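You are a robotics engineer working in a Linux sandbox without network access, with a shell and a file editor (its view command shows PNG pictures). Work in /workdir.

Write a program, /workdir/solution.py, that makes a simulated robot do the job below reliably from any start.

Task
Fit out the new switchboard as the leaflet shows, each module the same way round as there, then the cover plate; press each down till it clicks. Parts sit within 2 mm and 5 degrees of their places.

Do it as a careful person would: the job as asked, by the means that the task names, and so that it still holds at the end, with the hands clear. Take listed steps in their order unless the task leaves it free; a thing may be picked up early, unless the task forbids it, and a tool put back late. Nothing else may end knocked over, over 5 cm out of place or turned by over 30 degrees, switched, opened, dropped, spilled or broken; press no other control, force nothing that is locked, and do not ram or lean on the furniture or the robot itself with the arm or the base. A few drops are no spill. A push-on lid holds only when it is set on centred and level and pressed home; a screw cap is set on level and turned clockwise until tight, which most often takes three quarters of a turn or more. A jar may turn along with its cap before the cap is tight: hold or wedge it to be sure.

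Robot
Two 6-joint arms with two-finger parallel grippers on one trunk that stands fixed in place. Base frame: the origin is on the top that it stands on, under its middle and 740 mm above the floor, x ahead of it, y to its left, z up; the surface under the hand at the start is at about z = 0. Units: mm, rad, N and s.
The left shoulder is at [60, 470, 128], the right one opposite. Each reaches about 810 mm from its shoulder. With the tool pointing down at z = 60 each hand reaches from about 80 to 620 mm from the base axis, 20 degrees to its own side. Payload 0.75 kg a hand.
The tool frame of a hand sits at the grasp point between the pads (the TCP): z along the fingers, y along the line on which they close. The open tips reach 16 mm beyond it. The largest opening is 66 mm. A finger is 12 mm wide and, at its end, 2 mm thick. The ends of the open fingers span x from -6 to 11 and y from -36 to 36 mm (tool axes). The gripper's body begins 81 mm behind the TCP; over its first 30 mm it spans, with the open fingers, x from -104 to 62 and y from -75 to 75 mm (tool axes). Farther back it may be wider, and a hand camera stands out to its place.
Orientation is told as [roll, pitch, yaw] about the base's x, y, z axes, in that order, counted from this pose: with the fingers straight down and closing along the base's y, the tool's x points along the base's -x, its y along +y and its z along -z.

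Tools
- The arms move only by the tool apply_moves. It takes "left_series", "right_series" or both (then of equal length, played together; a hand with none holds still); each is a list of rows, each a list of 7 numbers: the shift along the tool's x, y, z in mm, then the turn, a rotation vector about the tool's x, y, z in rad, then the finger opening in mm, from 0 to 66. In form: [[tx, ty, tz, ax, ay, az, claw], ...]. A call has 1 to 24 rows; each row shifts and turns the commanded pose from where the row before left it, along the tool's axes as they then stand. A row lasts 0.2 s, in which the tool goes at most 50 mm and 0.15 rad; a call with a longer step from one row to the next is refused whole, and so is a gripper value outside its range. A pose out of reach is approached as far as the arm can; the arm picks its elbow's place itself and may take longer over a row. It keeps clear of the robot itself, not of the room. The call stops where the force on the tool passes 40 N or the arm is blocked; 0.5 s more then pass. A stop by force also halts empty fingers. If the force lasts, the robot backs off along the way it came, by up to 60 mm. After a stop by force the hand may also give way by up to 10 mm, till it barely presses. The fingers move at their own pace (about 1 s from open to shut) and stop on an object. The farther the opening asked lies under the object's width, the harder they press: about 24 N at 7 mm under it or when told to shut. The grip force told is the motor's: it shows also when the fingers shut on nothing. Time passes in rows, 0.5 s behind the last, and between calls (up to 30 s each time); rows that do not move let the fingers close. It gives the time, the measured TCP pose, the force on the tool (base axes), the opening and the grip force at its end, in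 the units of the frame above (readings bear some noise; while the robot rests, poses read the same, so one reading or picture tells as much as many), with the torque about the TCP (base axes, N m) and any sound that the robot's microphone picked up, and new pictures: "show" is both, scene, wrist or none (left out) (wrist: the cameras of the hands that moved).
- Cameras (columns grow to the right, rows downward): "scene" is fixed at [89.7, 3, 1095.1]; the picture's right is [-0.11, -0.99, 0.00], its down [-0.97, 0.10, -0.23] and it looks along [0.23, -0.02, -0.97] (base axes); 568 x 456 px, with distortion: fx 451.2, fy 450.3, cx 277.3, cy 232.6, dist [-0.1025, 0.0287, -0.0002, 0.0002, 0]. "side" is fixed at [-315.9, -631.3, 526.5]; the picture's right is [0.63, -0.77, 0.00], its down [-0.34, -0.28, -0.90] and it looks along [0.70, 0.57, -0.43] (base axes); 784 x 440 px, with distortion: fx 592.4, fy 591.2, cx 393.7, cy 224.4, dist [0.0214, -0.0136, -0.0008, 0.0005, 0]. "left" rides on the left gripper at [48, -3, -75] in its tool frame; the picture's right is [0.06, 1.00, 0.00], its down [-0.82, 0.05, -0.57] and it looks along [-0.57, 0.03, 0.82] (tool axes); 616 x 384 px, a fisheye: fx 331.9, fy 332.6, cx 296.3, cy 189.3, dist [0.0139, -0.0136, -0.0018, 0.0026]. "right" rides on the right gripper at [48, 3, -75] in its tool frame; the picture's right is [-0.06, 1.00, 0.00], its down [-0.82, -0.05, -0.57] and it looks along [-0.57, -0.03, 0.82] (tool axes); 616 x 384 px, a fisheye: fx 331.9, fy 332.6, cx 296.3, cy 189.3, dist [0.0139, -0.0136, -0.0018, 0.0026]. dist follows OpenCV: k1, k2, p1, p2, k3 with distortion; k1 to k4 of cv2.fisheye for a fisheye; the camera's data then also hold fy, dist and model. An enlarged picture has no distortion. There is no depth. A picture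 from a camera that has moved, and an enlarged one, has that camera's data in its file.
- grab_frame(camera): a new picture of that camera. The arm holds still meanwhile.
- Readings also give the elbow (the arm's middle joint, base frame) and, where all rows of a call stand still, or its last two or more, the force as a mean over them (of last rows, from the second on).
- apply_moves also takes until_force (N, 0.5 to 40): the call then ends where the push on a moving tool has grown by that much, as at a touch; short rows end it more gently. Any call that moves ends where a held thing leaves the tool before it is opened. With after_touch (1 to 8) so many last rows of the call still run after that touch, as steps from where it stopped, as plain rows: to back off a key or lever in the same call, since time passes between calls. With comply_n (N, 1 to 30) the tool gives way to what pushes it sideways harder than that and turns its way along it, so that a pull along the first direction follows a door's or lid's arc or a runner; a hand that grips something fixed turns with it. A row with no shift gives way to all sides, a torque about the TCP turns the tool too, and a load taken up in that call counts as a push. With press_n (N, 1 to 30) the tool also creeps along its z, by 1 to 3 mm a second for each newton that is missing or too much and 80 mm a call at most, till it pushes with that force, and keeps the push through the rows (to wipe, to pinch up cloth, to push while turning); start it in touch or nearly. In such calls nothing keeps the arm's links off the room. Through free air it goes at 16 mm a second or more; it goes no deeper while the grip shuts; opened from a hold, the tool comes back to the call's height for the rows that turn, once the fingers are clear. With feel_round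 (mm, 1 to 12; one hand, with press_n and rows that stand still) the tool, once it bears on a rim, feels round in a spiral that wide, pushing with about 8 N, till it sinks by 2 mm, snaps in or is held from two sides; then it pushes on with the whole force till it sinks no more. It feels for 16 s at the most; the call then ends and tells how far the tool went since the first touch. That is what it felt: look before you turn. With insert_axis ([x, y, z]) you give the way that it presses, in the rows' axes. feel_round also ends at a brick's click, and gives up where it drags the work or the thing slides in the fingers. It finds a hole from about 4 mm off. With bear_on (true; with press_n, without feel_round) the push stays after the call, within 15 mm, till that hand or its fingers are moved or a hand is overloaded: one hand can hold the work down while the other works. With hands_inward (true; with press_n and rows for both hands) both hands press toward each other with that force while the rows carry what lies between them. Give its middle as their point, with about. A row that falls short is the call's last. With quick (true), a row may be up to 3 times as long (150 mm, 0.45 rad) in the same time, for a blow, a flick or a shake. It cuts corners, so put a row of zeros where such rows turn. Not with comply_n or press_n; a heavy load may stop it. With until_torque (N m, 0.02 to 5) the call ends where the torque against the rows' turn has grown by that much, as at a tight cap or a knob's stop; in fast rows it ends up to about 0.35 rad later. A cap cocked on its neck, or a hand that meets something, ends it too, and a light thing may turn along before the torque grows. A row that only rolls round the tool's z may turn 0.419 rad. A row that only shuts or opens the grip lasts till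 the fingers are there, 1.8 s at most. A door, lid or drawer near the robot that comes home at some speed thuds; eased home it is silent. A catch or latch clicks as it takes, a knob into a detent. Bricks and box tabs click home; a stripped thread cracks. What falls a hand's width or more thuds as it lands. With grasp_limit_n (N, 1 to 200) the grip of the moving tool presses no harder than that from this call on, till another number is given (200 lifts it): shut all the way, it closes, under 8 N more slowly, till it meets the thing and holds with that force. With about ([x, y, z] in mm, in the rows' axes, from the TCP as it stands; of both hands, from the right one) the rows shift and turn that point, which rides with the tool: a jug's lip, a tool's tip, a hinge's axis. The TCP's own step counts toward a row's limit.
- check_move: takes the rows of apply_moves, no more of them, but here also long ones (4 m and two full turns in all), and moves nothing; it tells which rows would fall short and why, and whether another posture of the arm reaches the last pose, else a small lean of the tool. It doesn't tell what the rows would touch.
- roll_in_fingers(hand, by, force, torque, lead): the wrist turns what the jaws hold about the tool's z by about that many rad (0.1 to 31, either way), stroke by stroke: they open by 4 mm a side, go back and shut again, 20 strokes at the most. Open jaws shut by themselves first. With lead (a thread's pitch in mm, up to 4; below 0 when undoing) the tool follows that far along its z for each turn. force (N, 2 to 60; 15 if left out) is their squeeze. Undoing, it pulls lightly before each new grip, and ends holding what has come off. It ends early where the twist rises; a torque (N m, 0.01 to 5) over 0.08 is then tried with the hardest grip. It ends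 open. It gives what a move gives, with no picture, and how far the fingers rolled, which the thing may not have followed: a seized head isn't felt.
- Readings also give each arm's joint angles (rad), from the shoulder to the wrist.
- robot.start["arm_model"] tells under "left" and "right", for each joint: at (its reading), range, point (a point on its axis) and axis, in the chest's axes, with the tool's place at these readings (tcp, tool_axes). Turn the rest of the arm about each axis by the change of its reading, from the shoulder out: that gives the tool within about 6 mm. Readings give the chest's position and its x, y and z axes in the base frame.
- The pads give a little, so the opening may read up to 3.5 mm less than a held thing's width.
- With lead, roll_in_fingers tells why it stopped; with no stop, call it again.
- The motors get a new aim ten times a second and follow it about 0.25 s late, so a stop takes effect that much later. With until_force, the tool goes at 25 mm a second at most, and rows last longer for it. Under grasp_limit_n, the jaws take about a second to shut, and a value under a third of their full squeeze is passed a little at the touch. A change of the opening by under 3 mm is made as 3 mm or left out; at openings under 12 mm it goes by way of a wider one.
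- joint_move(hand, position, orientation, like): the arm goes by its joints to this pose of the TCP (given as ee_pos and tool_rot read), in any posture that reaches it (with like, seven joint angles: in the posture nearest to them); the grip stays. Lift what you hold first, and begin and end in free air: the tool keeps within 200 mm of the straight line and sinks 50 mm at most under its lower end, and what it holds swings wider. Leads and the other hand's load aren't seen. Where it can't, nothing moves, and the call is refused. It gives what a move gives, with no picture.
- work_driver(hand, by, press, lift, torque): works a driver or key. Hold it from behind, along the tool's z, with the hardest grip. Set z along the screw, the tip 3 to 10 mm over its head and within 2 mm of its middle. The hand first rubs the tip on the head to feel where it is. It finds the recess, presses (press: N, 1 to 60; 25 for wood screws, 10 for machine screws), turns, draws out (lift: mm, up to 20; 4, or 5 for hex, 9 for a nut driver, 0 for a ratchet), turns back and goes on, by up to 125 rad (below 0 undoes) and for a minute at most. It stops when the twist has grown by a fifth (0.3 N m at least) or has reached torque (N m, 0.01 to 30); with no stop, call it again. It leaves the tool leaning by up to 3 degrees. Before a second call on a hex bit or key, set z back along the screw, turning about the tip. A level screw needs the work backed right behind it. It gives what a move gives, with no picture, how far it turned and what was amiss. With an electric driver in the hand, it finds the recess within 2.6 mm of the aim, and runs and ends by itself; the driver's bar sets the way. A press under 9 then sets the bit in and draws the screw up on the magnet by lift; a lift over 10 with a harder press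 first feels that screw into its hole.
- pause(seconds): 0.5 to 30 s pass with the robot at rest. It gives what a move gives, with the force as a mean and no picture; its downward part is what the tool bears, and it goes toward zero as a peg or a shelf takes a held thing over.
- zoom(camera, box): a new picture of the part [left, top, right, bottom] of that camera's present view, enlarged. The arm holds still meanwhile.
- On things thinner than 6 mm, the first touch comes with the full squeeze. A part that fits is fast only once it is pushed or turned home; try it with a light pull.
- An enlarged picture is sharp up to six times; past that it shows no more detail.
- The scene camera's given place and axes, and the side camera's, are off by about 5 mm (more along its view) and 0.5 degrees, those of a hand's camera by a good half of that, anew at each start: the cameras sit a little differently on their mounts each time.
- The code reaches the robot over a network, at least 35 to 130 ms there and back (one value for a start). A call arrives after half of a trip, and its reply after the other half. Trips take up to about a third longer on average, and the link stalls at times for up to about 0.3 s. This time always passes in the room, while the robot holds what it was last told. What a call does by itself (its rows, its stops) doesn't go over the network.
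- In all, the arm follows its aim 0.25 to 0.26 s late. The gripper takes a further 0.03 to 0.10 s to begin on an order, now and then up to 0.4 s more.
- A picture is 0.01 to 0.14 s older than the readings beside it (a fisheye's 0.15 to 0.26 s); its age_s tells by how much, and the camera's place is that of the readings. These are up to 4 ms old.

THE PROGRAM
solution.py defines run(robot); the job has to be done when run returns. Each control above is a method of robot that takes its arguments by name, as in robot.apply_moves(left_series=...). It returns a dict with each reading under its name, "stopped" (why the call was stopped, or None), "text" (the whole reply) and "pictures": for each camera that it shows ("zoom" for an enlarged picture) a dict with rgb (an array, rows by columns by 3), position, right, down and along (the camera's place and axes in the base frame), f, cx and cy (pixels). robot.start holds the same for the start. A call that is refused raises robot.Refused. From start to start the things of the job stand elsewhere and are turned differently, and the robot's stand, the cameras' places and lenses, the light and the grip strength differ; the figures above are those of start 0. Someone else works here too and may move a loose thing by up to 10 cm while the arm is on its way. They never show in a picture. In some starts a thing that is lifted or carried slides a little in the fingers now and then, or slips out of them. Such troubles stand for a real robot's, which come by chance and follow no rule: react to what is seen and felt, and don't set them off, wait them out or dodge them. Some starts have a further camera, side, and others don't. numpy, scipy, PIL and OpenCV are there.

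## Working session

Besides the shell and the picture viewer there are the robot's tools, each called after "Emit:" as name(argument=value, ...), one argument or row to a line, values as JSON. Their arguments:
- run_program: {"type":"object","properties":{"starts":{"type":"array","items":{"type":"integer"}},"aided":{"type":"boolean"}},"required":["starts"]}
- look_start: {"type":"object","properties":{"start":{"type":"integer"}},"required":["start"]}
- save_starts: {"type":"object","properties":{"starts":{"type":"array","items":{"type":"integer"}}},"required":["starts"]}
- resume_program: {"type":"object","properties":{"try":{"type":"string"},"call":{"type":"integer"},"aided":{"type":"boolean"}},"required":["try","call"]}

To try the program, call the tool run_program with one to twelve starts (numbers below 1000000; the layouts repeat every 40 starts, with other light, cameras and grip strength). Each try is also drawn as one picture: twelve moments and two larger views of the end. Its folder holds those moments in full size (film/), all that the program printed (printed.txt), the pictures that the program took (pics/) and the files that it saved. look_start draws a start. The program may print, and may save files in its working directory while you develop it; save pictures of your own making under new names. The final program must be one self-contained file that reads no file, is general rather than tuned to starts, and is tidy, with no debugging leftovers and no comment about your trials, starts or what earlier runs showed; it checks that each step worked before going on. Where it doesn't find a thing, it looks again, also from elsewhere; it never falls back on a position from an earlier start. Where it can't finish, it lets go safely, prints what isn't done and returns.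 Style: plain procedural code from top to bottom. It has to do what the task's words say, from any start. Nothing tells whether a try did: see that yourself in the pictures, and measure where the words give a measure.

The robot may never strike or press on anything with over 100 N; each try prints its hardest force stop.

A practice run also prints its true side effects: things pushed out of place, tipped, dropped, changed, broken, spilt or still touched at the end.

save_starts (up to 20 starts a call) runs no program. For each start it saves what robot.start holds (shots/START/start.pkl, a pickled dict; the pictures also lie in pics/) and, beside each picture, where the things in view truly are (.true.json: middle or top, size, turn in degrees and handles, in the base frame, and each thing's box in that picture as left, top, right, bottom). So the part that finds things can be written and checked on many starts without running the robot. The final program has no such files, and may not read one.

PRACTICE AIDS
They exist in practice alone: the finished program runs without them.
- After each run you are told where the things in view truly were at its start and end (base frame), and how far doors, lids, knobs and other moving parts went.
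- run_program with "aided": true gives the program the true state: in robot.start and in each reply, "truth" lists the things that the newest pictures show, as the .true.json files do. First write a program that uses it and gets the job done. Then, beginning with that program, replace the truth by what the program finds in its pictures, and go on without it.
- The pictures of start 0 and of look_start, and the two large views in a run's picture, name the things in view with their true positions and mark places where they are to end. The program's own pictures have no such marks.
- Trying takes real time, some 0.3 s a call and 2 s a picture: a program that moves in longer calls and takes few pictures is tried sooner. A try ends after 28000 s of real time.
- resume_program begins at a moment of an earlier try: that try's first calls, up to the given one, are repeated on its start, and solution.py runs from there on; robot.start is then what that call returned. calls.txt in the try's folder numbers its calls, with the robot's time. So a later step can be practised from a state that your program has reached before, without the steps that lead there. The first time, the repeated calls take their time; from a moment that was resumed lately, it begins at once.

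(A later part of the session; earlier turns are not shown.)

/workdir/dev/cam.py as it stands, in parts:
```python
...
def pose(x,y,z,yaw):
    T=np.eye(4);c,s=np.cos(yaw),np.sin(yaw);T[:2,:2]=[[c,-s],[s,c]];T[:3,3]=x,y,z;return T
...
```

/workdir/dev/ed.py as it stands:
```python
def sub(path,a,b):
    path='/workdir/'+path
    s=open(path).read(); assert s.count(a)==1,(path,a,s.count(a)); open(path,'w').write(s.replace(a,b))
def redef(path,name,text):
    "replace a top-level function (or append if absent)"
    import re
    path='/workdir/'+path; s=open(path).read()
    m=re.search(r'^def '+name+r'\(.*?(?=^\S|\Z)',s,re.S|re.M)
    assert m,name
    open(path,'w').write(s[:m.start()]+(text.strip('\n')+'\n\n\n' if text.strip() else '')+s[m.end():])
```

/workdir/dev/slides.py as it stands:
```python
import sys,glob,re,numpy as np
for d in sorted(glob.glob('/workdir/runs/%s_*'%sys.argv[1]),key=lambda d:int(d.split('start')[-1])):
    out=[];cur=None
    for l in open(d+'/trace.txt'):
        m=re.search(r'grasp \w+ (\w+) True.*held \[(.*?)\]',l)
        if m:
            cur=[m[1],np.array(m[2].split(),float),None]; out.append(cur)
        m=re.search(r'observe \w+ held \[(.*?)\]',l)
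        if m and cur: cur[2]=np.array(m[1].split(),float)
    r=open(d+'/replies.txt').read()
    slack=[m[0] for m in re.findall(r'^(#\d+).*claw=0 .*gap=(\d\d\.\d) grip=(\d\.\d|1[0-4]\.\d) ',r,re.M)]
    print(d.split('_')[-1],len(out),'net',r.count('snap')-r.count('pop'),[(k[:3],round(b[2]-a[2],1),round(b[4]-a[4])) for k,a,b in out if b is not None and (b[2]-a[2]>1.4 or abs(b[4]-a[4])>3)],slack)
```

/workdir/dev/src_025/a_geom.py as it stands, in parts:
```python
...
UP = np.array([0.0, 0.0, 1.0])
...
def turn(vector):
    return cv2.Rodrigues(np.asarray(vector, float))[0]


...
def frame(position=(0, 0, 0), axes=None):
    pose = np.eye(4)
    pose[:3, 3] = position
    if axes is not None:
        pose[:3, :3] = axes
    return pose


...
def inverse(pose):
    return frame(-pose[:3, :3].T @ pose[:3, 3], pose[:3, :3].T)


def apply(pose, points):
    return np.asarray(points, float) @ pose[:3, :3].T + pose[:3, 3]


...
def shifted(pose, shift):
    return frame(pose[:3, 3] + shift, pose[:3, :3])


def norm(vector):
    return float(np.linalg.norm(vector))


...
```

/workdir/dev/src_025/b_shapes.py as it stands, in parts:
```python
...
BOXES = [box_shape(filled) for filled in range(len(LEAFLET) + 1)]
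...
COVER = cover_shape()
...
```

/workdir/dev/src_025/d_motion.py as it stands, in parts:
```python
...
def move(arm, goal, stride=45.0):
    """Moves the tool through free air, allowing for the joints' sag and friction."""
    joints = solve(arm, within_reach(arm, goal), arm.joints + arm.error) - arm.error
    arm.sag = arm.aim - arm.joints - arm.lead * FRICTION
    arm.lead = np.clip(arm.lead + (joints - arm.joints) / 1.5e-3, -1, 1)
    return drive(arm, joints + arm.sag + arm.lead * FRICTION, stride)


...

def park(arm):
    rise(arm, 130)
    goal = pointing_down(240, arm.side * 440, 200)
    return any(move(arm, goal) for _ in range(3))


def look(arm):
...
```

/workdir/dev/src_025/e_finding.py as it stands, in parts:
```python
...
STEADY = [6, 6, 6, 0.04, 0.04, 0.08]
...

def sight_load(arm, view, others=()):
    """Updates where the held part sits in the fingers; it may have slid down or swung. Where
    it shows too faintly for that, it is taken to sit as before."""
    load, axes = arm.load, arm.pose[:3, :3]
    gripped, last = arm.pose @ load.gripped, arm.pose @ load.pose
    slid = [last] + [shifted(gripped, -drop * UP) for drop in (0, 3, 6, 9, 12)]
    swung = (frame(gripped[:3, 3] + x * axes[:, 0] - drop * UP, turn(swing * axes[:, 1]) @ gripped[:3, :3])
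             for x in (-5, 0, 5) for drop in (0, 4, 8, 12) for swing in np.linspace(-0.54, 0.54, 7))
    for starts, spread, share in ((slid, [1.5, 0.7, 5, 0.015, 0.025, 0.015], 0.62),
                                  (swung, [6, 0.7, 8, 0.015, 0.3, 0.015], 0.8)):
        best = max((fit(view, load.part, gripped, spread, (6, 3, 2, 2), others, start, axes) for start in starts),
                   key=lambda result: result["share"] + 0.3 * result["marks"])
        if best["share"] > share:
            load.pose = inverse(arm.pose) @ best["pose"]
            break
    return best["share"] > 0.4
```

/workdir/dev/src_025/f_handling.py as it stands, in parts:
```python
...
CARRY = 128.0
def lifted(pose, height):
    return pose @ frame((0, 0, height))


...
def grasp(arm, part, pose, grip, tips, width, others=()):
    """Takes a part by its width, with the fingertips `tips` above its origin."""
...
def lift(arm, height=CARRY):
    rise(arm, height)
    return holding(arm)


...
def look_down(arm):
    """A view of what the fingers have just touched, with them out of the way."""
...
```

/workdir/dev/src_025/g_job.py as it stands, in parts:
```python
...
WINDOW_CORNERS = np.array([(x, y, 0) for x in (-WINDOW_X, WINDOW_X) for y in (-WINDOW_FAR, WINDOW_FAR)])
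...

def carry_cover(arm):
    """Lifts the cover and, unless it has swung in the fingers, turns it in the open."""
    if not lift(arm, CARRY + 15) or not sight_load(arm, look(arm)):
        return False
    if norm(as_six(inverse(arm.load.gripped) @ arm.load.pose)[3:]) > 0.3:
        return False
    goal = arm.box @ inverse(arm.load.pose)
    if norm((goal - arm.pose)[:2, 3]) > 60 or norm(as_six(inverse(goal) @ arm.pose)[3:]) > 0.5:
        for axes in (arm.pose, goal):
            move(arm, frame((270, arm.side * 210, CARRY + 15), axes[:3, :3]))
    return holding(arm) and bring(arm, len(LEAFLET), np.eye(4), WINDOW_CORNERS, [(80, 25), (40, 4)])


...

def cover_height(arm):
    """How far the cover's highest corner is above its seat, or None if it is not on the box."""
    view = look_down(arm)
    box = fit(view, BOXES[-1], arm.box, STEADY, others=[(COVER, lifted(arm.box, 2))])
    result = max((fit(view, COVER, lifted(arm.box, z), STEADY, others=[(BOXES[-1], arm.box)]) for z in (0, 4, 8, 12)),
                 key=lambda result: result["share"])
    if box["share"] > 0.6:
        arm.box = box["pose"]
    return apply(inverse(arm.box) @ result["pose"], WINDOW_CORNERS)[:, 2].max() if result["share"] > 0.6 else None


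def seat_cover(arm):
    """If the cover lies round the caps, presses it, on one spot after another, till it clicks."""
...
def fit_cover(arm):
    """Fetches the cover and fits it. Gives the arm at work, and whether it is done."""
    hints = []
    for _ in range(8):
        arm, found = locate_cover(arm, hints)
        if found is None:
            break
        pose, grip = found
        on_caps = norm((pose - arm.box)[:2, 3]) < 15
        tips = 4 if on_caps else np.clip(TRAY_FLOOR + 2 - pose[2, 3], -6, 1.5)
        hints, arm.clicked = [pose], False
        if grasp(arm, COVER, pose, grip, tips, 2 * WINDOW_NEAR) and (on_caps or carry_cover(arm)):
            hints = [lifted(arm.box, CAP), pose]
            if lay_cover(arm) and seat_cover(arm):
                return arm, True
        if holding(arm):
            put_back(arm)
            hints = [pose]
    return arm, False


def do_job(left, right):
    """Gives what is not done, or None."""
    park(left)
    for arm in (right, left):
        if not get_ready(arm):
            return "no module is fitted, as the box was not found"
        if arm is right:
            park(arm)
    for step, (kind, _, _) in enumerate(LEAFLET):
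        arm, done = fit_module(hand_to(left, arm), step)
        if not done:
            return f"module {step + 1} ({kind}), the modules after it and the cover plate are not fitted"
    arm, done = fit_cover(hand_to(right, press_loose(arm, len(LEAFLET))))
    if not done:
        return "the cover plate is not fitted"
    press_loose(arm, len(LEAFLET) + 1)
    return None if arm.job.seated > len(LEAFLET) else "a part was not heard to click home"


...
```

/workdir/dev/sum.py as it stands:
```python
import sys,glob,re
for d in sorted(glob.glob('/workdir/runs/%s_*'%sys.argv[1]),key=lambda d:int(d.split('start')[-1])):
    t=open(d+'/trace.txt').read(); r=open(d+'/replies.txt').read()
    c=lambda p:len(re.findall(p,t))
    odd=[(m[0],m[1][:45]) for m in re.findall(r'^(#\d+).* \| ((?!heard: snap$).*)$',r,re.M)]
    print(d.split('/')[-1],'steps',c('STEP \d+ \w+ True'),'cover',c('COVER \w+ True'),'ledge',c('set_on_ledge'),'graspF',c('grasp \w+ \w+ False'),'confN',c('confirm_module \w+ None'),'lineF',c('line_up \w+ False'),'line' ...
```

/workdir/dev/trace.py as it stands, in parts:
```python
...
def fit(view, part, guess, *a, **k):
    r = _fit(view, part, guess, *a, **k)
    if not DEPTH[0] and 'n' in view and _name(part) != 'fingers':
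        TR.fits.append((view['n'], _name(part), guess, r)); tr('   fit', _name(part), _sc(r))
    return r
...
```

```bash
cd /workdir && cat dev/ed.py && python3 - <<'E'
exec(open('dev/ed.py').read())
sub('src/d_motion.py','''def park(arm):''','''def draw_back(arm):
    """Pulls the hand in level, from over or under whatever juts out ahead, such as a sill."""
    move(arm, shifted(arm.pose, (min(250 - arm.pose[0, 3], 0), 0, 0)), 20.0)


def park(arm):''')
sub('src/g_job.py','''    park(left)
    for arm in (right, left):''','''    draw_back(right)
    draw_back(left)
    park(left)
    for arm in (right, left):''')
redef('src/e_finding.py','sight_load','''def sight_load(arm, view, others=()):
    """Updates where the held part sits in the fingers; it may have slid down or swung. Where
    it shows too faintly for that, it is taken to sit as before."""
    load, axes = arm.load, arm.pose[:3, :3]
    gripped, last = arm.pose @ load.gripped, arm.pose @ load.pose
    slid = [last] + [shifted(gripped, -drop * UP) for drop in (-3, 0, 3, 6, 9, 12)]
    swung = (frame(gripped[:3, 3] + x * axes[:, 0] - drop * UP, turn(swing * axes[:, 1]) @ gripped[:3, :3])
             for x in (-5, 0, 5) for drop in (0, 4, 8, 12) for swing in np.linspace(-0.54, 0.54, 7))
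    shares = []
    for starts, spread, share in ((slid, [1.5, 0.7, 5, 0.015, 0.025, 0.015], 0.62),
                                  (swung, [6, 0.7, 8, 0.015, 0.3, 0.015], 0.8)):
        best = max((fit(view, load.part, gripped, spread, (6, 3, 2, 2), others, start, axes) for start in starts),
                   key=lambda result: result["share"] + 0.3 * result["marks"])
        if best["share"] > share:
            load.pose = inverse(arm.pose) @ best["pose"]
            return True
        shares.append(best["share"])
    return shares[0] > 0.4
''')
sub('src/g_job.py','''def carry_cover(arm):
    """Lifts the cover and, unless it has swung in the fingers, turns it in the open."""
    if not lift(arm, CARRY + 15) or not sight_load(arm, look(arm)):''','''def lift_cover(arm):
    """Lifts the cover, first drawing it away from the arm's own base if it would catch there."""
    rim = (apply(arm.pose @ arm.load.pose, COVER["edges"][:, :3]) - arm.points[1])[:, :2]
    away = min(rim, key=norm)
    if norm(away) < 125:
        move(arm, shifted(arm.pose, np.r_[away * (132 / norm(away) - 1), 14]), 8.0)
    return lift(arm, CARRY + 15)


def carry_cover(arm):
    """Lifts the cover and, unless it has swung in the fingers, turns it in the open."""
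    if not lift_cover(arm) or not sight_load(arm, look(arm)):''')
redef('src/g_job.py','cover_height','''def cover_height(arm):
    """How far the cover's highest corner is above its seat, or None if it is not on the box."""
    view = look_down(arm)
    box = fit(view, BOXES[-1], arm.box, STEADY, others=[(COVER, lifted(arm.box, 2))])
    result = max((fit(view, COVER, lifted(arm.box, z), STEADY) for z in (0, 4, 8, 12)),
                 key=lambda result: result["share"])
    if box["share"] > 0.6:
        arm.box = box["pose"]
    return apply(inverse(arm.box) @ result["pose"], WINDOW_CORNERS)[:, 2].max() if result["share"] > 0.6 else None
''')
sub('src/g_job.py','''        hints, arm.clicked = [pose], False
        if grasp(arm, COVER''','''        hints, arm.clicked = [pose], False
        if on_caps and seat_cover(arm):
            return arm, True
        if grasp(arm, COVER''')
E
./build.sh dev/hooks.py dev/trace.py
```

```text
def sub(path,a,b):
    path='/workdir/'+path
    s=open(path).read(); assert s.count(a)==1,(path,a,s.count(a)); open(path,'w').write(s.replace(a,b))
def redef(path,name,text):
    "replace a top-level function (or append if absent)"
    import re
    path='/workdir/'+path; s=open(path).read()
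    m=re.search(r'^def '+name+r'\(.*?(?=^\S|\Z)',s,re.S|re.M)
    assert m,name
    open(path,'w').write(s[:m.start()]+(text.strip('\n')+'\n\n\n' if text.strip() else '')+s[m.end():])
```

Emit:
run_program(
  starts=[98,99,65,66,67,68,69,70,71,72,77,79],
)

```text
start 98: the program ran to its end; ended at 522 s after 458 calls; force stops 0; side effects: none; picture: runs/027_start98/film.png
truly, at the start (base frame, mm): switchboard box middle [275.0, 59.0, 24.0], turned -11.0 degrees; white switch module middle [303.0, 454.0, 20.0], turned -85.0 degrees; white switch module middle [231.0, 286.0, 20.0], turned -85.0 degrees; white switch module middle [312.0, 349.0, 20.0], turned -85.0 degrees; white switch module middle [217.0, 446.0, 20.0], turned -85.0 degrees; fan regulator module middle [237.0, 226.0, 24.0], turned -85.0 degrees; pilot lamp module middle [307.0, 401.0, 19.0], turned -85.0 degrees; red switch module middle [227.0, 341.0, 20.0], turned -85.0 degrees; socket module middle [322.0, 234.0, 18.0], turned -85.0 degrees; charger module middle [317.0, 294.0, 18.0], turned -85.0 degrees; blank module middle [222.0, 394.0, 18.0], turned -85.0 degrees; cover plate middle [223.0, -304.0, 19.0], turned -155.0 degrees; module tray middle [270.0, 336.0, 6.0], turned -85.0 degrees; cover tray middle [243.0, -255.0, 9.0], turned -93.0 degrees; folded yellow baby t-shirt middle [170.0, -705.0, 30.0], turned -89.0 degrees; folded yellow baby t-shirt middle [178.0, -702.0, 10.0], turned -91.0 degrees
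truly, at the end (base frame, mm): switchboard box middle [275.0, 59.0, 24.0], turned -11.0 degrees; white switch module middle [292.0, 83.0, 45.0], turned -11.0 degrees; white switch module middle [269.0, 88.0, 45.0], turned -11.0 degrees; white switch module middle [222.0, 96.0, 45.0], turned -11.0 degrees; white switch module middle [245.0, 92.0, 45.0], turned -11.0 degrees; fan regulator module middle [326.0, 77.0, 49.0], turned -11.0 degrees; pilot lamp module middle [210.0, 31.0, 44.0], turned -11.0 degrees; red switch module middle [233.0, 27.0, 45.0], turned -11.0 degrees; socket module middle [268.0, 20.0, 43.0], turned -11.0 degrees; charger module middle [303.0, 14.0, 43.0], turned -11.0 degrees; blank module middle [326.0, 10.0, 43.0], turned -11.0 degrees; cover plate middle [274.0, 53.0, 51.0], turned 169.0 degrees; module tray middle [270.0, 336.0, 6.0], turned -85.0 degrees; cover tray middle [243.0, -255.0, 9.0], turned -93.0 degrees; folded yellow baby t-shirt middle [170.0, -705.0, 30.0], turned -89.0 degrees; folded yellow baby t-shirt middle [178.0, -702.0, 10.0], turned -91.0 degrees

start 99: the program ran to its end; ended at 470 s after 437 calls; force stops 0; side effects: none; picture: runs/027_start99/film.png
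truly, at the start (base frame, mm): switchboard box middle [314.0, 18.0, 24.0], turned -10.0 degrees; white switch module middle [398.0, 408.0, 20.0], turned -93.0 degrees; white switch module middle [304.0, 252.0, 20.0], turned -93.0 degrees; white switch module middle [393.0, 303.0, 20.0], turned -93.0 degrees; white switch module middle [312.0, 413.0, 20.0], turned -93.0 degrees; fan regulator module middle [301.0, 192.0, 24.0], turned -93.0 degrees; pilot lamp module middle [396.0, 356.0, 19.0], turned -93.0 degrees; red switch module middle [307.0, 307.0, 20.0], turned -93.0 degrees; socket module middle [387.0, 188.0, 18.0], turned -93.0 degrees; charger module middle [390.0, 248.0, 18.0], turned -93.0 degrees; blank module middle [310.0, 360.0, 18.0], turned -93.0 degrees; cover plate middle [396.0, -326.0, 18.0], turned -166.0 degrees; cover tray middle [320.0, -263.0, 9.0], turned -91.0 degrees; folded yellow baby t-shirt middle [220.0, -705.0, 30.0], turned -89.0 degrees; folded yellow baby t-shirt middle [228.0, -702.0, 10.0], turned -91.0 degrees; module tray middle [349.0, 296.0, 6.0], turned -93.0 degrees
truly, at the end (base frame, mm): switchboard box middle [314.0, 18.0, 24.0], turned -10.0 degrees; white switch module middle [330.0, 42.0, 45.0], turned -10.0 degrees; white switch module middle [284.0, 51.0, 45.0], turned -11.0 degrees; white switch module middle [261.0, 55.0, 45.0], turned -10.0 degrees; white switch module middle [307.0, 46.0, 45.0], turned -10.0 degrees; fan regulator module middle [365.0, 36.0, 49.0], turned -10.0 degrees; pilot lamp module middle [249.0, -10.0, 44.0], turned -10.0 degrees; red switch module middle [272.0, -14.0, 45.0], turned -11.0 degrees; socket module middle [307.0, -21.0, 43.0], turned -10.0 degrees; charger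 module middle [341.0, -27.0, 43.0], turned -10.0 degrees; blank module middle [365.0, -31.0, 43.0], turned -10.0 degrees; cover plate middle [313.0, 12.0, 51.0], turned 170.0 degrees; module tray middle [349.0, 296.0, 6.0], turned -93.0 degrees; cover tray middle [320.0, -263.0, 9.0], turned -91.0 degrees; folded yellow baby t-shirt middle [220.0, -705.0, 30.0], turned -89.0 degrees; folded yellow baby t-shirt middle [228.0, -702.0, 10.0], turned -91.0 degrees

start 65: the program ran to its end; ended at 478 s after 425 calls; force stops 0; side effects: none; picture: runs/027_start65/film.png
truly, at the start (base frame, mm): switchboard box middle [261.0, 21.0, 24.0], turned -165.0 degrees; white switch module middle [316.0, 442.0, 20.0], turned -89.0 degrees; white switch module middle [234.0, 279.0, 20.0], turned -89.0 degrees; white switch module middle [318.0, 336.0, 20.0], turned -89.0 degrees; white switch module middle [230.0, 440.0, 20.0], turned -89.0 degrees; fan regulator module middle [235.0, 219.0, 24.0], turned -89.0 degrees; pilot lamp module middle [317.0, 389.0, 19.0], turned -89.0 degrees; red switch module middle [232.0, 334.0, 20.0], turned -89.0 degrees; socket module middle [321.0, 221.0, 18.0], turned -89.0 degrees; charger module middle [320.0, 281.0, 18.0], turned -89.0 degrees; blank module middle [231.0, 387.0, 18.0], turned -89.0 degrees; cover plate middle [175.0, -248.0, 22.0], turned 133.0 degrees; module tray middle [276.0, 326.0, 6.0], turned -89.0 degrees; cover tray middle [223.0, -253.0, 9.0], turned -85.0 degrees; folded yellow baby t-shirt middle [170.0, -705.0, 30.0], turned -89.0 degrees; folded yellow baby t-shirt middle [178.0, -702.0, 10.0], turned -91.0 degrees
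truly, at the end (base frame, mm): switchboard box middle [261.0, 21.0, 24.0], turned -166.0 degrees; white switch module middle [279.0, -2.0, 45.0], turned -166.0 degrees; white switch module middle [257.0, -8.0, 45.0], turned -166.0 degrees; white switch module middle [325.0, 10.0, 45.0], turned -165.0 degrees; white switch module middle [302.0, 4.0, 45.0], turned -166.0 degrees; fan regulator module middle [223.0, -17.0, 49.0], turned -165.0 degrees; pilot lamp module middle [309.0, 74.0, 44.0], turned -165.0 degrees; red switch module middle [286.0, 68.0, 45.0], turned -166.0 degrees; socket module middle [252.0, 59.0, 43.0], turned -166.0 degrees; charger module middle [217.0, 50.0, 43.0], turned -165.0 degrees; blank module middle [195.0, 44.0, 43.0], turned -166.0 degrees; cover plate middle [260.0, 27.0, 51.0], turned -166.0 degrees; module tray middle [276.0, 326.0, 6.0], turned -89.0 degrees; cover tray middle [223.0, -253.0, 9.0], turned -85.0 degrees; folded yellow baby t-shirt middle [170.0, -705.0, 30.0], turned -89.0 degrees; folded yellow baby t-shirt middle [178.0, -702.0, 10.0], turned -91.0 degrees

start 66: the program ran to its end; ended at 529 s after 459 calls; force stops 0; side effects: none; picture: runs/027_start66/film.png
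truly, at the start (base frame, mm): switchboard box middle [370.0, -17.0, 24.0], turned -81.0 degrees; white switch module middle [418.0, 399.0, 20.0], turned -89.0 degrees; white switch module middle [334.0, 237.0, 20.0], turned -89.0 degrees; white switch module middle [419.0, 293.0, 20.0], turned -89.0 degrees; white switch module middle [332.0, 398.0, 20.0], turned -89.0 degrees; fan regulator module middle [334.0, 177.0, 24.0], turned -89.0 degrees; pilot lamp module middle [418.0, 346.0, 19.0], turned -89.0 degrees; red switch module middle [333.0, 292.0, 20.0], turned -89.0 degrees; socket module middle [420.0, 178.0, 18.0], turned -89.0 degrees; charger module middle [420.0, 238.0, 18.0], turned -89.0 degrees; blank module middle [332.0, 345.0, 18.0], turned -89.0 degrees; cover plate middle [261.0, -294.0, 20.0], turned 103.0 degrees; module tray middle [376.0, 283.0, 6.0], turned -89.0 degrees; switchboard leaflet middle [618.0, -35.0, 133.0], turned -89.0 degrees; cover tray middle [323.0, -322.0, 9.0], turned -90.0 degrees
truly, at the end (base frame, mm): switchboard box middle [370.0, -17.0, 24.0], turned -81.0 degrees; white switch module middle [395.0, -1.0, 45.0], turned -81.0 degrees; white switch module middle [387.0, 45.0, 45.0], turned -80.0 degrees; white switch module middle [391.0, 22.0, 45.0], turned -81.0 degrees; white switch module middle [399.0, -24.0, 45.0], turned -81.0 degrees; fan regulator module middle [404.0, -59.0, 49.0], turned -81.0 degrees; pilot lamp module middle [322.0, 34.0, 44.0], turned -81.0 degrees; red switch module middle [326.0, 11.0, 45.0], turned -81.0 degrees; socket module middle [332.0, -24.0, 43.0], turned -81.0 degrees; charger module middle [337.0, -58.0, 43.0], turned -81.0 degrees; blank module middle [341.0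, -81.0, 43.0], turned -81.0 degrees; cover plate middle [364.0, -18.0, 51.0], turned -80.0 degrees; cover tray middle [323.0, -322.0, 9.0], turned -90.0 degrees; module tray middle [376.0, 283.0, 6.0], turned -89.0 degrees; folded yellow baby t-shirt middle [270.0, -755.0, 30.0], turned -89.0 degrees; folded yellow baby t-shirt middle [278.0, -752.0, 10.0], turned -91.0 degrees

start 67: the program ran to its end; ended at 507 s after 423 calls; force stops 0; side effects: none; picture: runs/027_start67/film.png
truly, at the start (base frame, mm): switchboard box middle [304.0, -22.0, 24.0], turned -15.0 degrees; white switch module middle [444.0, 366.0, 20.0], turned -91.0 degrees; white switch module middle [356.0, 206.0, 20.0], turned -91.0 degrees; white switch module middle [443.0, 260.0, 20.0], turned -91.0 degrees; white switch module middle [358.0, 367.0, 20.0], turned -91.0 degrees; fan regulator module middle [355.0, 146.0, 24.0], turned -91.0 degrees; pilot lamp module middle [443.0, 313.0, 19.0], turned -91.0 degrees; red switch module middle [357.0, 261.0, 20.0], turned -91.0 degrees; socket module middle [441.0, 145.0, 18.0], turned -91.0 degrees; charger module middle [442.0, 205.0, 18.0], turned -91.0 degrees; blank module middle [358.0, 314.0, 18.0], turned -91.0 degrees; cover plate middle [242.0, -243.0, 15.0], turned 2.0 degrees; cover tray middle [347.0, -315.0, 9.0], turned -89.0 degrees; module tray middle [399.0, 251.0, 6.0], turned -91.0 degrees; folded yellow baby t-shirt middle [270.0, -755.0, 30.0], turned -89.0 degrees; folded yellow baby t-shirt middle [278.0, -752.0, 10.0], turned -91.0 degrees
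truly, at the end (base frame, mm): switchboard box middle [304.0, -22.0, 24.0], turned -15.0 degrees; white switch module middle [323.0, 1.0, 45.0], turned -15.0 degrees; white switch module middle [277.0, 14.0, 45.0], turned -15.0 degrees; white switch module middle [300.0, 7.0, 45.0], turned -15.0 degrees; white switch module middle [255.0, 20.0, 45.0], turned -15.0 degrees; fan regulator module middle [357.0, -8.0, 49.0], turned -15.0 degrees; pilot lamp module middle [237.0, -44.0, 44.0], turned -15.0 degrees; red switch module middle [260.0, -50.0, 45.0], turned -15.0 degrees; socket module middle [294.0, -59.0, 43.0], turned -15.0 degrees; charger module middle [328.0, -69.0, 43.0], turned -15.0 degrees; blank module middle [351.0, -75.0, 43.0], turned -15.0 degrees; cover plate middle [303.0, -28.0, 51.0], turned -15.0 degrees; cover tray middle [347.0, -316.0, 9.0], turned -88.0 degrees; module tray middle [399.0, 251.0, 6.0], turned -91.0 degrees; folded yellow baby t-shirt middle [270.0, -755.0, 30.0], turned -89.0 degrees; folded yellow baby t-shirt middle [278.0, -752.0, 10.0], turned -91.0 degrees

start 68: the program ran to its end; ended at 446 s after 432 calls; force stops 0; side effects: none; picture: runs/027_start68/film.png
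truly, at the start (base frame, mm): switchboard box middle [306.0, 30.0, 24.0], turned -103.0 degrees; white switch module middle [376.0, 455.0, 20.0], turned -93.0 degrees; white switch module middle [281.0, 300.0, 20.0], turned -93.0 degrees; white switch module middle [370.0, 349.0, 20.0], turned -93.0 degrees; white switch module middle [291.0, 460.0, 20.0], turned -93.0 degrees; fan regulator module middle [277.0, 240.0, 24.0], turned -93.0 degrees; pilot lamp module middle [373.0, 402.0, 19.0], turned -93.0 degrees; red switch module middle [284.0, 354.0, 20.0], turned -93.0 degrees; socket module middle [363.0, 235.0, 18.0], turned -93.0 degrees; charger module middle [367.0, 294.0, 18.0], turned -93.0 degrees; blank module middle [287.0, 407.0, 18.0], turned -93.0 degrees; cover plate middle [182.0, -269.0, 18.0], turned -57.0 degrees; module tray middle [327.0, 343.0, 6.0], turned -93.0 degrees; cover tray middle [271.0, -263.0, 9.0], turned -85.0 degrees; folded yellow baby t-shirt middle [220.0, -705.0, 30.0], turned -89.0 degrees; folded yellow baby t-shirt middle [228.0, -702.0, 10.0], turned -91.0 degrees
truly, at the end (base frame, mm): switchboard box middle [306.0, 30.0, 24.0], turned -103.0 degrees; white switch module middle [330.0, 12.0, 45.0], turned -103.0 degrees; white switch module middle [335.0, 35.0, 45.0], turned -103.0 degrees; white switch module middle [346.0, 81.0, 45.0], turned -103.0 degrees; white switch module middle [340.0, 58.0, 45.0], turned -103.0 degrees; fan regulator module middle [323.0, -22.0, 49.0], turned -103.0 degrees; pilot lamp module middle [281.0, 95.0, 44.0], turned -103.0 degrees; red switch module middle [276.0, 73.0, 45.0], turned -103.0 degrees; socket module middle [268.0, 38.0, 43.0], turned -103.0 degrees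; charger module middle [261.0, 4.0, 43.0], turned -103.0 degrees; blank module middle [256.0, -19.0, 43.0], turned -102.0 degrees; cover plate middle [301.0, 31.0, 51.0], turned -103.0 degrees; module tray middle [327.0, 343.0, 6.0], turned -93.0 degrees; cover tray middle [271.0, -263.0, 9.0], turned -85.0 degrees; folded yellow baby t-shirt middle [220.0, -705.0, 30.0], turned -89.0 degrees; folded yellow baby t-shirt middle [228.0, -702.0, 10.0], turned -91.0 degrees

start 69: the program ran to its end; ended at 527 s after 462 calls; force stops 0; side effects: none; picture: runs/027_start69/film.png
truly, at the start (base frame, mm): switchboard box middle [231.0, -23.0, 24.0], turned 11.0 degrees; white switch module middle [446.0, 406.0, 20.0], turned -88.0 degrees; white switch module middle [365.0, 243.0, 20.0], turned -88.0 degrees; white switch module middle [449.0, 300.0, 20.0], turned -88.0 degrees; white switch module middle [360.0, 404.0, 20.0], turned -88.0 degrees; fan regulator module middle [366.0, 183.0, 24.0], turned -88.0 degrees; pilot lamp module middle [447.0, 353.0, 19.0], turned -88.0 degrees; red switch module middle [363.0, 298.0, 20.0], turned -88.0 degrees; socket module middle [452.0, 186.0, 18.0], turned -88.0 degrees; charger module middle [451.0, 246.0, 18.0], turned -88.0 degrees; blank module middle [361.0, 351.0, 18.0], turned -88.0 degrees; cover plate middle [336.0, -323.0, 19.0], turned 17.0 degrees; switchboard leaflet middle [626.0, -36.0, 133.0], turned -92.0 degrees; module tray middle [406.0, 290.0, 6.0], turned -88.0 degrees; cover tray middle [355.0, -288.0, 9.0], turned -91.0 degrees
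truly, at the end (base frame, mm): switchboard box middle [231.0, -23.0, 24.0], turned 11.0 degrees; white switch module middle [237.0, 6.0, 45.0], turned 11.0 degrees; white switch module middle [168.0, -8.0, 45.0], turned 11.0 degrees; white switch module middle [191.0, -4.0, 45.0], turned 11.0 degrees; white switch module middle [214.0, 1.0, 45.0], turned 11.0 degrees; fan regulator module middle [272.0, 12.0, 49.0], turned 11.0 degrees; pilot lamp module middle [181.0, -73.0, 44.0], turned 11.0 degrees; red switch module middle [204.0, -68.0, 45.0], turned 11.0 degrees; socket module middle [239.0, -61.0, 43.0], turned 11.0 degrees; charger module middle [273.0, -55.0, 43.0], turned 11.0 degrees; blank module middle [296.0, -50.0, 43.0], turned 11.0 degrees; cover plate middle [232.0, -29.0, 51.0], turned 12.0 degrees; cover tray middle [355.0, -288.0, 9.0], turned -91.0 degrees; module tray middle [406.0, 290.0, 6.0], turned -88.0 degrees; folded yellow baby t-shirt middle [270.0, -755.0, 30.0], turned -89.0 degrees; folded yellow baby t-shirt middle [278.0, -752.0, 10.0], turned -91.0 degrees

start 70: the program ran to its end; ended at 469 s after 408 calls; force stops 0; side effects: none; picture: runs/027_start70/film.png
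truly, at the start (base frame, mm): switchboard box middle [310.0, -12.0, 24.0], turned -10.0 degrees; white switch module middle [395.0, 397.0, 20.0], turned -77.0 degrees; white switch module middle [346.0, 222.0, 20.0], turned -77.0 degrees; white switch module middle [418.0, 294.0, 20.0], turned -77.0 degrees; white switch module middle [311.0, 379.0, 20.0], turned -77.0 degrees; fan regulator module middle [359.0, 163.0, 24.0], turned -77.0 degrees; pilot lamp module middle [406.0, 346.0, 19.0], turned -77.0 degrees; red switch module middle [334.0, 275.0, 20.0], turned -77.0 degrees; socket module middle [443.0, 182.0, 18.0], turned -77.0 degrees; charger module middle [430.0, 240.0, 18.0], turned -77.0 degrees; blank module middle [322.0, 327.0, 18.0], turned -77.0 degrees; cover plate middle [242.0, -239.0, 16.0], turned -17.0 degrees; cover tray middle [335.0, -296.0, 9.0], turned -109.0 degrees; folded yellow baby t-shirt middle [270.0, -755.0, 30.0], turned -89.0 degrees; folded yellow baby t-shirt middle [278.0, -752.0, 10.0], turned -91.0 degrees; module tray middle [378.0, 276.0, 6.0], turned -77.0 degrees
truly, at the end (base frame, mm): switchboard box middle [310.0, -12.0, 24.0], turned -10.0 degrees; white switch module middle [257.0, 25.0, 45.0], turned -11.0 degrees; white switch module middle [326.0, 13.0, 45.0], turned -11.0 degrees; white switch module middle [280.0, 21.0, 45.0], turned -10.0 degrees; white switch module middle [303.0, 17.0, 45.0], turned -10.0 degrees; fan regulator module middle [361.0, 6.0, 49.0], turned -10.0 degrees; pilot lamp module middle [245.0, -40.0, 44.0], turned -10.0 degrees; red switch module middle [268.0, -44.0, 45.0], turned -10.0 degrees; socket module middle [303.0, -50.0, 43.0], turned -10.0 degrees; charger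 module middle [337.0, -57.0, 43.0], turned -10.0 degrees; blank module middle [361.0, -61.0, 43.0], turned -10.0 degrees; cover plate middle [309.0, -18.0, 51.0], turned 170.0 degrees; cover tray middle [335.0, -296.0, 9.0], turned -109.0 degrees; module tray middle [378.0, 276.0, 6.0], turned -77.0 degrees; folded yellow baby t-shirt middle [270.0, -755.0, 30.0], turned -89.0 degrees; folded yellow baby t-shirt middle [278.0, -752.0, 10.0], turned -91.0 degrees

start 71: the program ran to its end; ended at 542 s after 468 calls; force stops 0; side effects: none; picture: runs/027_start71/film.png
truly, at the start (base frame, mm): switchboard box middle [346.0, -32.0, 24.0], turned 80.0 degrees; white switch module middle [441.0, 399.0, 20.0], turned -90.0 degrees; white switch module middle [356.0, 238.0, 20.0], turned -90.0 degrees; white switch module middle [442.0, 293.0, 20.0], turned -90.0 degrees; white switch module middle [355.0, 399.0, 20.0], turned -90.0 degrees; fan regulator module middle [356.0, 178.0, 24.0], turned -90.0 degrees; pilot lamp module middle [441.0, 346.0, 19.0], turned -90.0 degrees; red switch module middle [356.0, 293.0, 20.0], turned -90.0 degrees; socket module middle [442.0, 178.0, 18.0], turned -90.0 degrees; charger module middle [442.0, 238.0, 18.0], turned -90.0 degrees; blank module middle [355.0, 346.0, 18.0], turned -90.0 degrees; cover plate middle [358.0, -417.0, 22.0], turned 94.0 degrees; module tray middle [399.0, 284.0, 6.0], turned -90.0 degrees; switchboard leaflet middle [622.0, -31.0, 133.0], turned -91.0 degrees; cover tray middle [353.0, -319.0, 9.0], turned -92.0 degrees
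truly, at the end (base frame, mm): switchboard box middle [346.0, -32.0, 24.0], turned 80.0 degrees; white switch module middle [317.0, -39.0, 45.0], turned 80.0 degrees; white switch module middle [308.0, -85.0, 45.0], turned 80.0 degrees; white switch module middle [313.0, -62.0, 45.0], turned 80.0 degrees; white switch module middle [321.0, -16.0, 45.0], turned 80.0 degrees; fan regulator module middle [328.0, 19.0, 49.0], turned 80.0 degrees; pilot lamp module middle [373.0, -97.0, 44.0], turned 80.0 degrees; red switch module middle [378.0, -74.0, 45.0], turned 80.0 degrees; socket module middle [384.0, -39.0, 43.0], turned 80.0 degrees; charger module middle [390.0, -5.0, 43.0], turned 80.0 degrees; blank module middle [395.0, 19.0, 43.0], turned 80.0 degrees; cover plate middle [352.0, -33.0, 51.0], turned 79.0 degrees; cover tray middle [357.0, -318.0, 9.0], turned -91.0 degrees; module tray middle [399.0, 284.0, 6.0], turned -90.0 degrees; folded yellow baby t-shirt middle [270.0, -755.0, 30.0], turned -89.0 degrees; folded yellow baby t-shirt middle [278.0, -752.0, 10.0], turned -91.0 degrees

start 72: the program ran to its end; ended at 547 s after 473 calls; force stops 0; side effects: none; picture: runs/027_start72/film.png
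truly, at the start (base frame, mm): switchboard box middle [234.0, -29.0, 24.0], turned 68.0 degrees; white switch module middle [443.0, 403.0, 20.0], turned -94.0 degrees; white switch module middle [346.0, 248.0, 20.0], turned -94.0 degrees; white switch module middle [436.0, 297.0, 20.0], turned -94.0 degrees; white switch module middle [357.0, 408.0, 20.0], turned -94.0 degrees; fan regulator module middle [342.0, 188.0, 24.0], turned -94.0 degrees; pilot lamp module middle [439.0, 350.0, 19.0], turned -94.0 degrees; red switch module middle [350.0, 303.0, 20.0], turned -94.0 degrees; socket module middle [428.0, 182.0, 18.0], turned -94.0 degrees; charger module middle [432.0, 242.0, 18.0], turned -94.0 degrees; blank module middle [353.0, 355.0, 18.0], turned -94.0 degrees; cover plate middle [300.0, -400.0, 21.0], turned 97.0 degrees; cover tray middle [323.0, -335.0, 9.0], turned -86.0 degrees; folded yellow baby t-shirt middle [270.0, -755.0, 30.0], turned -89.0 degrees; folded yellow baby t-shirt middle [278.0, -752.0, 10.0], turned -91.0 degrees; module tray middle [392.0, 291.0, 6.0], turned -94.0 degrees
truly, at the end (base frame, mm): switchboard box middle [234.0, -29.0, 24.0], turned 67.0 degrees; white switch module middle [214.0, -8.0, 45.0], turned 68.0 degrees; white switch module middle [187.0, -73.0, 45.0], turned 67.0 degrees; white switch module middle [196.0, -51.0, 45.0], turned 67.0 degrees; white switch module middle [205.0, -29.0, 45.0], turned 68.0 degrees; fan regulator module middle [228.0, 25.0, 49.0], turned 67.0 degrees; pilot lamp module middle [248.0, -98.0, 44.0], turned 68.0 degrees; red switch module middle [257.0, -76.0, 45.0], turned 68.0 degrees; socket module middle [271.0, -44.0, 43.0], turned 67.0 degrees; charger module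 middle [284.0, -11.0, 43.0], turned 67.0 degrees; blank module middle [293.0, 11.0, 43.0], turned 68.0 degrees; cover plate middle [240.0, -31.0, 51.0], turned 67.0 degrees; cover tray middle [323.0, -335.0, 9.0], turned -86.0 degrees; module tray middle [392.0, 291.0, 6.0], turned -94.0 degrees; folded yellow baby t-shirt middle [270.0, -755.0, 30.0], turned -89.0 degrees; folded yellow baby t-shirt middle [278.0, -752.0, 10.0], turned -91.0 degrees

start 77: the program ran to its end; ended at 537 s after 469 calls; force stops 0; side effects: none; picture: runs/027_start77/film.png
truly, at the start (base frame, mm): switchboard box middle [204.0, 52.0, 24.0], turned -178.0 degrees; white switch module middle [334.0, 438.0, 20.0], turned -99.0 degrees; white switch module middle [225.0, 292.0, 20.0], turned -99.0 degrees; white switch module middle [318.0, 334.0, 20.0], turned -99.0 degrees; white switch module middle [249.0, 451.0, 20.0], turned -99.0 degrees; fan regulator module middle [216.0, 233.0, 24.0], turned -99.0 degrees; pilot lamp module middle [326.0, 386.0, 19.0], turned -99.0 degrees; red switch module middle [233.0, 347.0, 20.0], turned -99.0 degrees; socket module middle [301.0, 220.0, 18.0], turned -99.0 degrees; charger module middle [310.0, 279.0, 18.0], turned -99.0 degrees; blank module middle [241.0, 399.0, 18.0], turned -99.0 degrees; cover plate middle [262.0, -295.0, 22.0], turned 56.0 degrees; module tray middle [274.0, 331.0, 6.0], turned -99.0 degrees; folded yellow baby t-shirt middle [170.0, -705.0, 30.0], turned -89.0 degrees; folded yellow baby t-shirt middle [178.0, -702.0, 10.0], turned -91.0 degrees; cover tray middle [262.0, -207.0, 9.0], turned -87.0 degrees
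truly, at the end (base frame, mm): switchboard box middle [205.0, 52.0, 24.0], turned -178.0 degrees; white switch module middle [217.0, 25.0, 45.0], turned -178.0 degrees; white switch module middle [194.0, 24.0, 45.0], turned -178.0 degrees; white switch module middle [241.0, 26.0, 45.0], turned -178.0 degrees; white switch module middle [264.0, 27.0, 45.0], turned -178.0 degrees; fan regulator module middle [158.0, 23.0, 49.0], turned -178.0 degrees; pilot lamp module middle [262.0, 93.0, 44.0], turned -178.0 degrees; red switch module middle [238.0, 92.0, 45.0], turned -178.0 degrees; socket module middle [203.0, 91.0, 43.0], turned -178.0 degrees; charger module middle [168.0, 90.0, 43.0], turned -178.0 degrees; blank module middle [145.0, 89.0, 43.0], turned -178.0 degrees; cover plate middle [204.0, 58.0, 51.0], turned 2.0 degrees; module tray middle [274.0, 331.0, 6.0], turned -99.0 degrees; cover tray middle [233.0, -212.0, 9.0], turned -73.0 degrees; folded yellow baby t-shirt middle [170.0, -705.0, 30.0], turned -89.0 degrees; folded yellow baby t-shirt middle [178.0, -702.0, 10.0], turned -91.0 degrees

start 79: the program ran to its end; ended at 545 s after 473 calls; force stops 0; side effects: none; picture: runs/027_start79/film.png
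truly, at the start (base frame, mm): switchboard box middle [187.0, 13.0, 24.0], turned 3.0 degrees; white switch module middle [302.0, 434.0, 20.0], turned -91.0 degrees; white switch module middle [214.0, 274.0, 20.0], turned -91.0 degrees; white switch module middle [301.0, 328.0, 20.0], turned -91.0 degrees; white switch module middle [216.0, 435.0, 20.0], turned -91.0 degrees; fan regulator module middle [213.0, 214.0, 24.0], turned -91.0 degrees; pilot lamp module middle [301.0, 381.0, 19.0], turned -91.0 degrees; red switch module middle [215.0, 329.0, 20.0], turned -91.0 degrees; socket module middle [299.0, 213.0, 18.0], turned -91.0 degrees; charger module middle [300.0, 273.0, 18.0], turned -91.0 degrees; blank module middle [215.0, 382.0, 18.0], turned -91.0 degrees; cover plate middle [77.0, -224.0, 17.0], turned -54.0 degrees; module tray middle [257.0, 320.0, 6.0], turned -91.0 degrees; cover tray middle [178.0, -234.0, 9.0], turned -98.0 degrees; folded yellow baby t-shirt middle [120.0, -705.0, 30.0], turned -89.0 degrees; folded yellow baby t-shirt middle [128.0, -702.0, 10.0], turned -91.0 degrees
truly, at the end (base frame, mm): switchboard box middle [187.0, 13.0, 24.0], turned 3.0 degrees; white switch module middle [150.0, 38.0, 45.0], turned 3.0 degrees; white switch module middle [197.0, 41.0, 45.0], turned 3.0 degrees; white switch module middle [127.0, 37.0, 45.0], turned 3.0 degrees; white switch module middle [174.0, 39.0, 45.0], turned 3.0 degrees; fan regulator module middle [233.0, 42.0, 49.0], turned 3.0 degrees; pilot lamp module middle [130.0, -29.0, 44.0], turned 3.0 degrees; red switch module middle [154.0, -28.0, 45.0], turned 3.0 degrees; socket module middle [189.0, -26.0, 43.0], turned 3.0 degrees; charger module middle [224.0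, -24.0, 43.0], turned 3.0 degrees; blank module middle [248.0, -23.0, 43.0], turned 2.0 degrees; cover plate middle [187.0, 7.0, 51.0], turned 3.0 degrees; module tray middle [257.0, 320.0, 6.0], turned -91.0 degrees; cover tray middle [177.0, -235.0, 9.0], turned -98.0 degrees; folded yellow baby t-shirt middle [120.0, -705.0, 30.0], turned -89.0 degrees; folded yellow baby t-shirt middle [128.0, -702.0, 10.0], turned -91.0 degrees
```

```bash
cd /workdir && cp -r src dev/src_027; python3 -W ignore dev/sum.py 027; python3 dev/slides.py 027 | tail -15; sed -n '/STEP 9/,$p' runs/027_start77/trace.txt | awk '{k=$1" "$2" "$3; n[k]++; if (n[k]<=1) print}' | cut -c1-190 | head -40
```

```text
027_start65 steps 10 cover 1 ledge 0 graspF 0 confN 0 lineF 0 line 12 feed 10 press 11 calls 425 obsF 0 putback 0 []
027_start66 steps 10 cover 1 ledge 0 graspF 1 confN 3 lineF 0 line 12 feed 10 press 11 calls 459 obsF 0 putback 0 []
027_start67 steps 10 cover 1 ledge 0 graspF 0 confN 0 lineF 0 line 12 feed 10 press 11 calls 423 obsF 0 putback 0 []
027_start68 steps 10 cover 1 ledge 0 graspF 0 confN 0 lineF 0 line 12 feed 10 press 11 calls 432 obsF 0 putback 0 []
027_start69 steps 10 cover 1 ledge 0 graspF 0 confN 0 lineF 0 line 12 feed 10 press 11 calls 462 obsF 0 putback 0 []
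027_start70 steps 10 cover 1 ledge 0 graspF 0 confN 0 lineF 0 line 12 feed 10 press 11 calls 408 obsF 0 putback 0 []
027_start71 steps 10 cover 1 ledge 1 graspF 0 confN 0 lineF 0 line 13 feed 10 press 11 calls 468 obsF 0 putback 0 []
027_start72 steps 10 cover 1 ledge 0 graspF 1 confN 0 lineF 0 line 12 feed 10 press 11 calls 473 obsF 0 putback 0 []
027_start77 steps 10 cover 1 ledge 1 graspF 0 confN 0 lineF 0 line 13 feed 10 press 11 calls 469 obsF 0 putback 0 []
027_start79 steps 10 cover 1 ledge 1 graspF 1 confN 1 lineF 0 line 13 feed 10 press 11 calls 473 obsF 0 putback 0 [('#384', 'left hand out of reach, approached as far as ')]
027_start98 steps 10 cover 1 ledge 1 graspF 0 confN 1 lineF 0 line 13 feed 10 press 11 calls 458 obsF 0 putback 0 []
027_start99 steps 10 cover 1 ledge 0 graspF 0 confN 0 lineF 0 line 12 feed 10 press 11 calls 437 obsF 0 putback 0 []
start65 11 net 11 [] []
start66 11 net 11 [] []
start67 11 net 11 [('red', np.float64(1.8), -2), ('bla', np.float64(3.3), -1)] []
start68 11 net 11 [('fan', np.float64(5.0), 0), ('pil', np.float64(2.8), 0)] []
start69 11 net 11 [('bla', np.float64(2.0), -1)] []
start70 11 net 11 [] []
start71 12 net 11 [] []
start72 11 net 11 [('cha', np.float64(3.9), -1)] []
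start77 12 net 11 [] []
start79 12 net 11 [('pil', np.float64(3.9), 0)] []
start98 12 net 11 [] []
start99 11 net 11 [] []
#411 fit_module STEP 9 left True
#411 press_loose left left F=0.2
#416    find in 416 cover 0.99/m0.99/c0.99/408 [ 255.1 -294.8   17.3   -0.1   -0.1   55.9] | 0.75/m0.75/c0.98/301 [ 261.  -286.3   16.8   -0.5   -0.1   55.9]
#419    find in 419 cover 1.00/m1.00/c0.90/345 [ 255.5 -295.4   18.1   -0.1    0.2 -124.2] | 1.00/m1.00/c0.90/345 [ 255.5 -295.4   18.1   -0.1    0.2 -124.2]
#422    fit cover 1.00/m0.88/231 [ 255.2 -295.9   18.4   -0.     0.2 -124.2]
#425    fit cover 1.00/m0.89/233 [ 255.3 -296.    18.6   -0.     0.2 -124.3]
#428    fit cover 1.00/m0.83/217 [ 255.5 -296.2   18.7   -0.     0.2 -124.3]
#431    fit cover 1.00/m0.76/201 [ 255.4 -296.    18.7   -0.     0.1 -124.3]
#432 grasp right cover True gap 20.1 lean 7 held [  0.9  -0.   -5.    0.1   7.7 179.9]
#435    fit cover 0.86/m0.56/146 [ 254.4 -297.6  130.    -0.2   -0.4 -123.8]
#438 hold_over 80.0 -> [ 4.5  0.1 73.8  0.8 -0.1  0.6] F=-4.3
#440    fit cover 0.84/m0.54/143 [ 194.9   58.1  121.7    0.8   -0.  -177.4]
#440    fit box10 0.85/m0.60/335 [ 199.1   57.1   47.5    0.    -0.1 -177.7]
#440 observe True held [ -0.6   0.   -5.6  -0.    6.9 180. ] at [ 4.3 -1.1 74.3  0.7  0.1  0.3]
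#441 hold_over 40.0 -> [-4.8  2.  32.2  0.7 -0.3 -0.5] F=-0.8
#443    fit cover 0.79/m0.52/136 [ 205.6   55.4   80.1    0.7   -0.2 -178.2]
#443    fit box10 0.83/m0.50/271 [ 199.1   56.8   47.6   -0.2   -0.  -177.8]
#443 observe True held [  1.   -0.   -5.6  -0.1   7.  179.9] at [-6.4  1.6 32.6  0.9 -0.2 -0.4]
#444 hold_over 40.0 -> [ 2.2 -0.6 40.7 -0.3 -0.2  0.2] F=-0.3
#446    fit cover 0.77/m0.50/130 [ 196.8   57.2   88.4   -0.5   -0.1 -177.5]
#446    fit box10 0.84/m0.67/334 [ 199.3   57.    47.3   -0.     0.  -177.8]
#446 observe True held [  1.   -0.   -5.7  -0.1   7.1 179.9] at [ 2.5 -0.3 41.1 -0.4 -0.2  0.2]
#446 line_up right True F=-0.4
#446 carry_cover right True F=-0.4
#447 hold_over 19.0 -> [-0.5 -0.9 27.5 -0.9  0.3 -0.3] F=2.4
#449    fit cover 0.79/m0.49/129 [ 200.    57.8   74.5   -0.8    0.4 -178.1]
#449    fit box10 0.80/m0.51/271 [ 199.3   56.7   47.7    0.1   -0.1 -177.8]
#449 observe True held [  1.1  -0.   -5.7  -0.    7.1 180. ] at [-0.6 -1.  26.7 -0.9  0.6 -0.3]
#450 hold_over 19.0 -> [ 0.1  0.1 19.  -0.2  0.   0.2] F=-2.9
#452    fit cover 0.80/m0.50/132 [ 199.1   56.7   66.7   -0.    -0.1 -177.6]
#452    fit box10 0.82/m0.49/267 [ 199.    56.9   47.5    0.1   -0.1 -177.9]
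#452 observe True held [  1.1  -0.   -5.7  -0.    7.1 180. ] at [-0.2  0.1 19.1 -0.1 -0.   0.2]
#452 line_up right True F=-2.3
#453 lay_cover right True F=-1.3
#457    fit box10 0.81/m0.93/461 [ 198.9   57.    47.6    0.3   -0.2 -177.8]
#457    fit cover 0.96/m0.96/284 [ 198.8   57.2   48.8   -0.    -0.1 -178. ]
#457 cover_height right 1.545444847904743 F=-3.4
#466 press_on right True F=-0.5
#466 seat_cover right True F=-0.5
#466 fit_cover COVER right True
```

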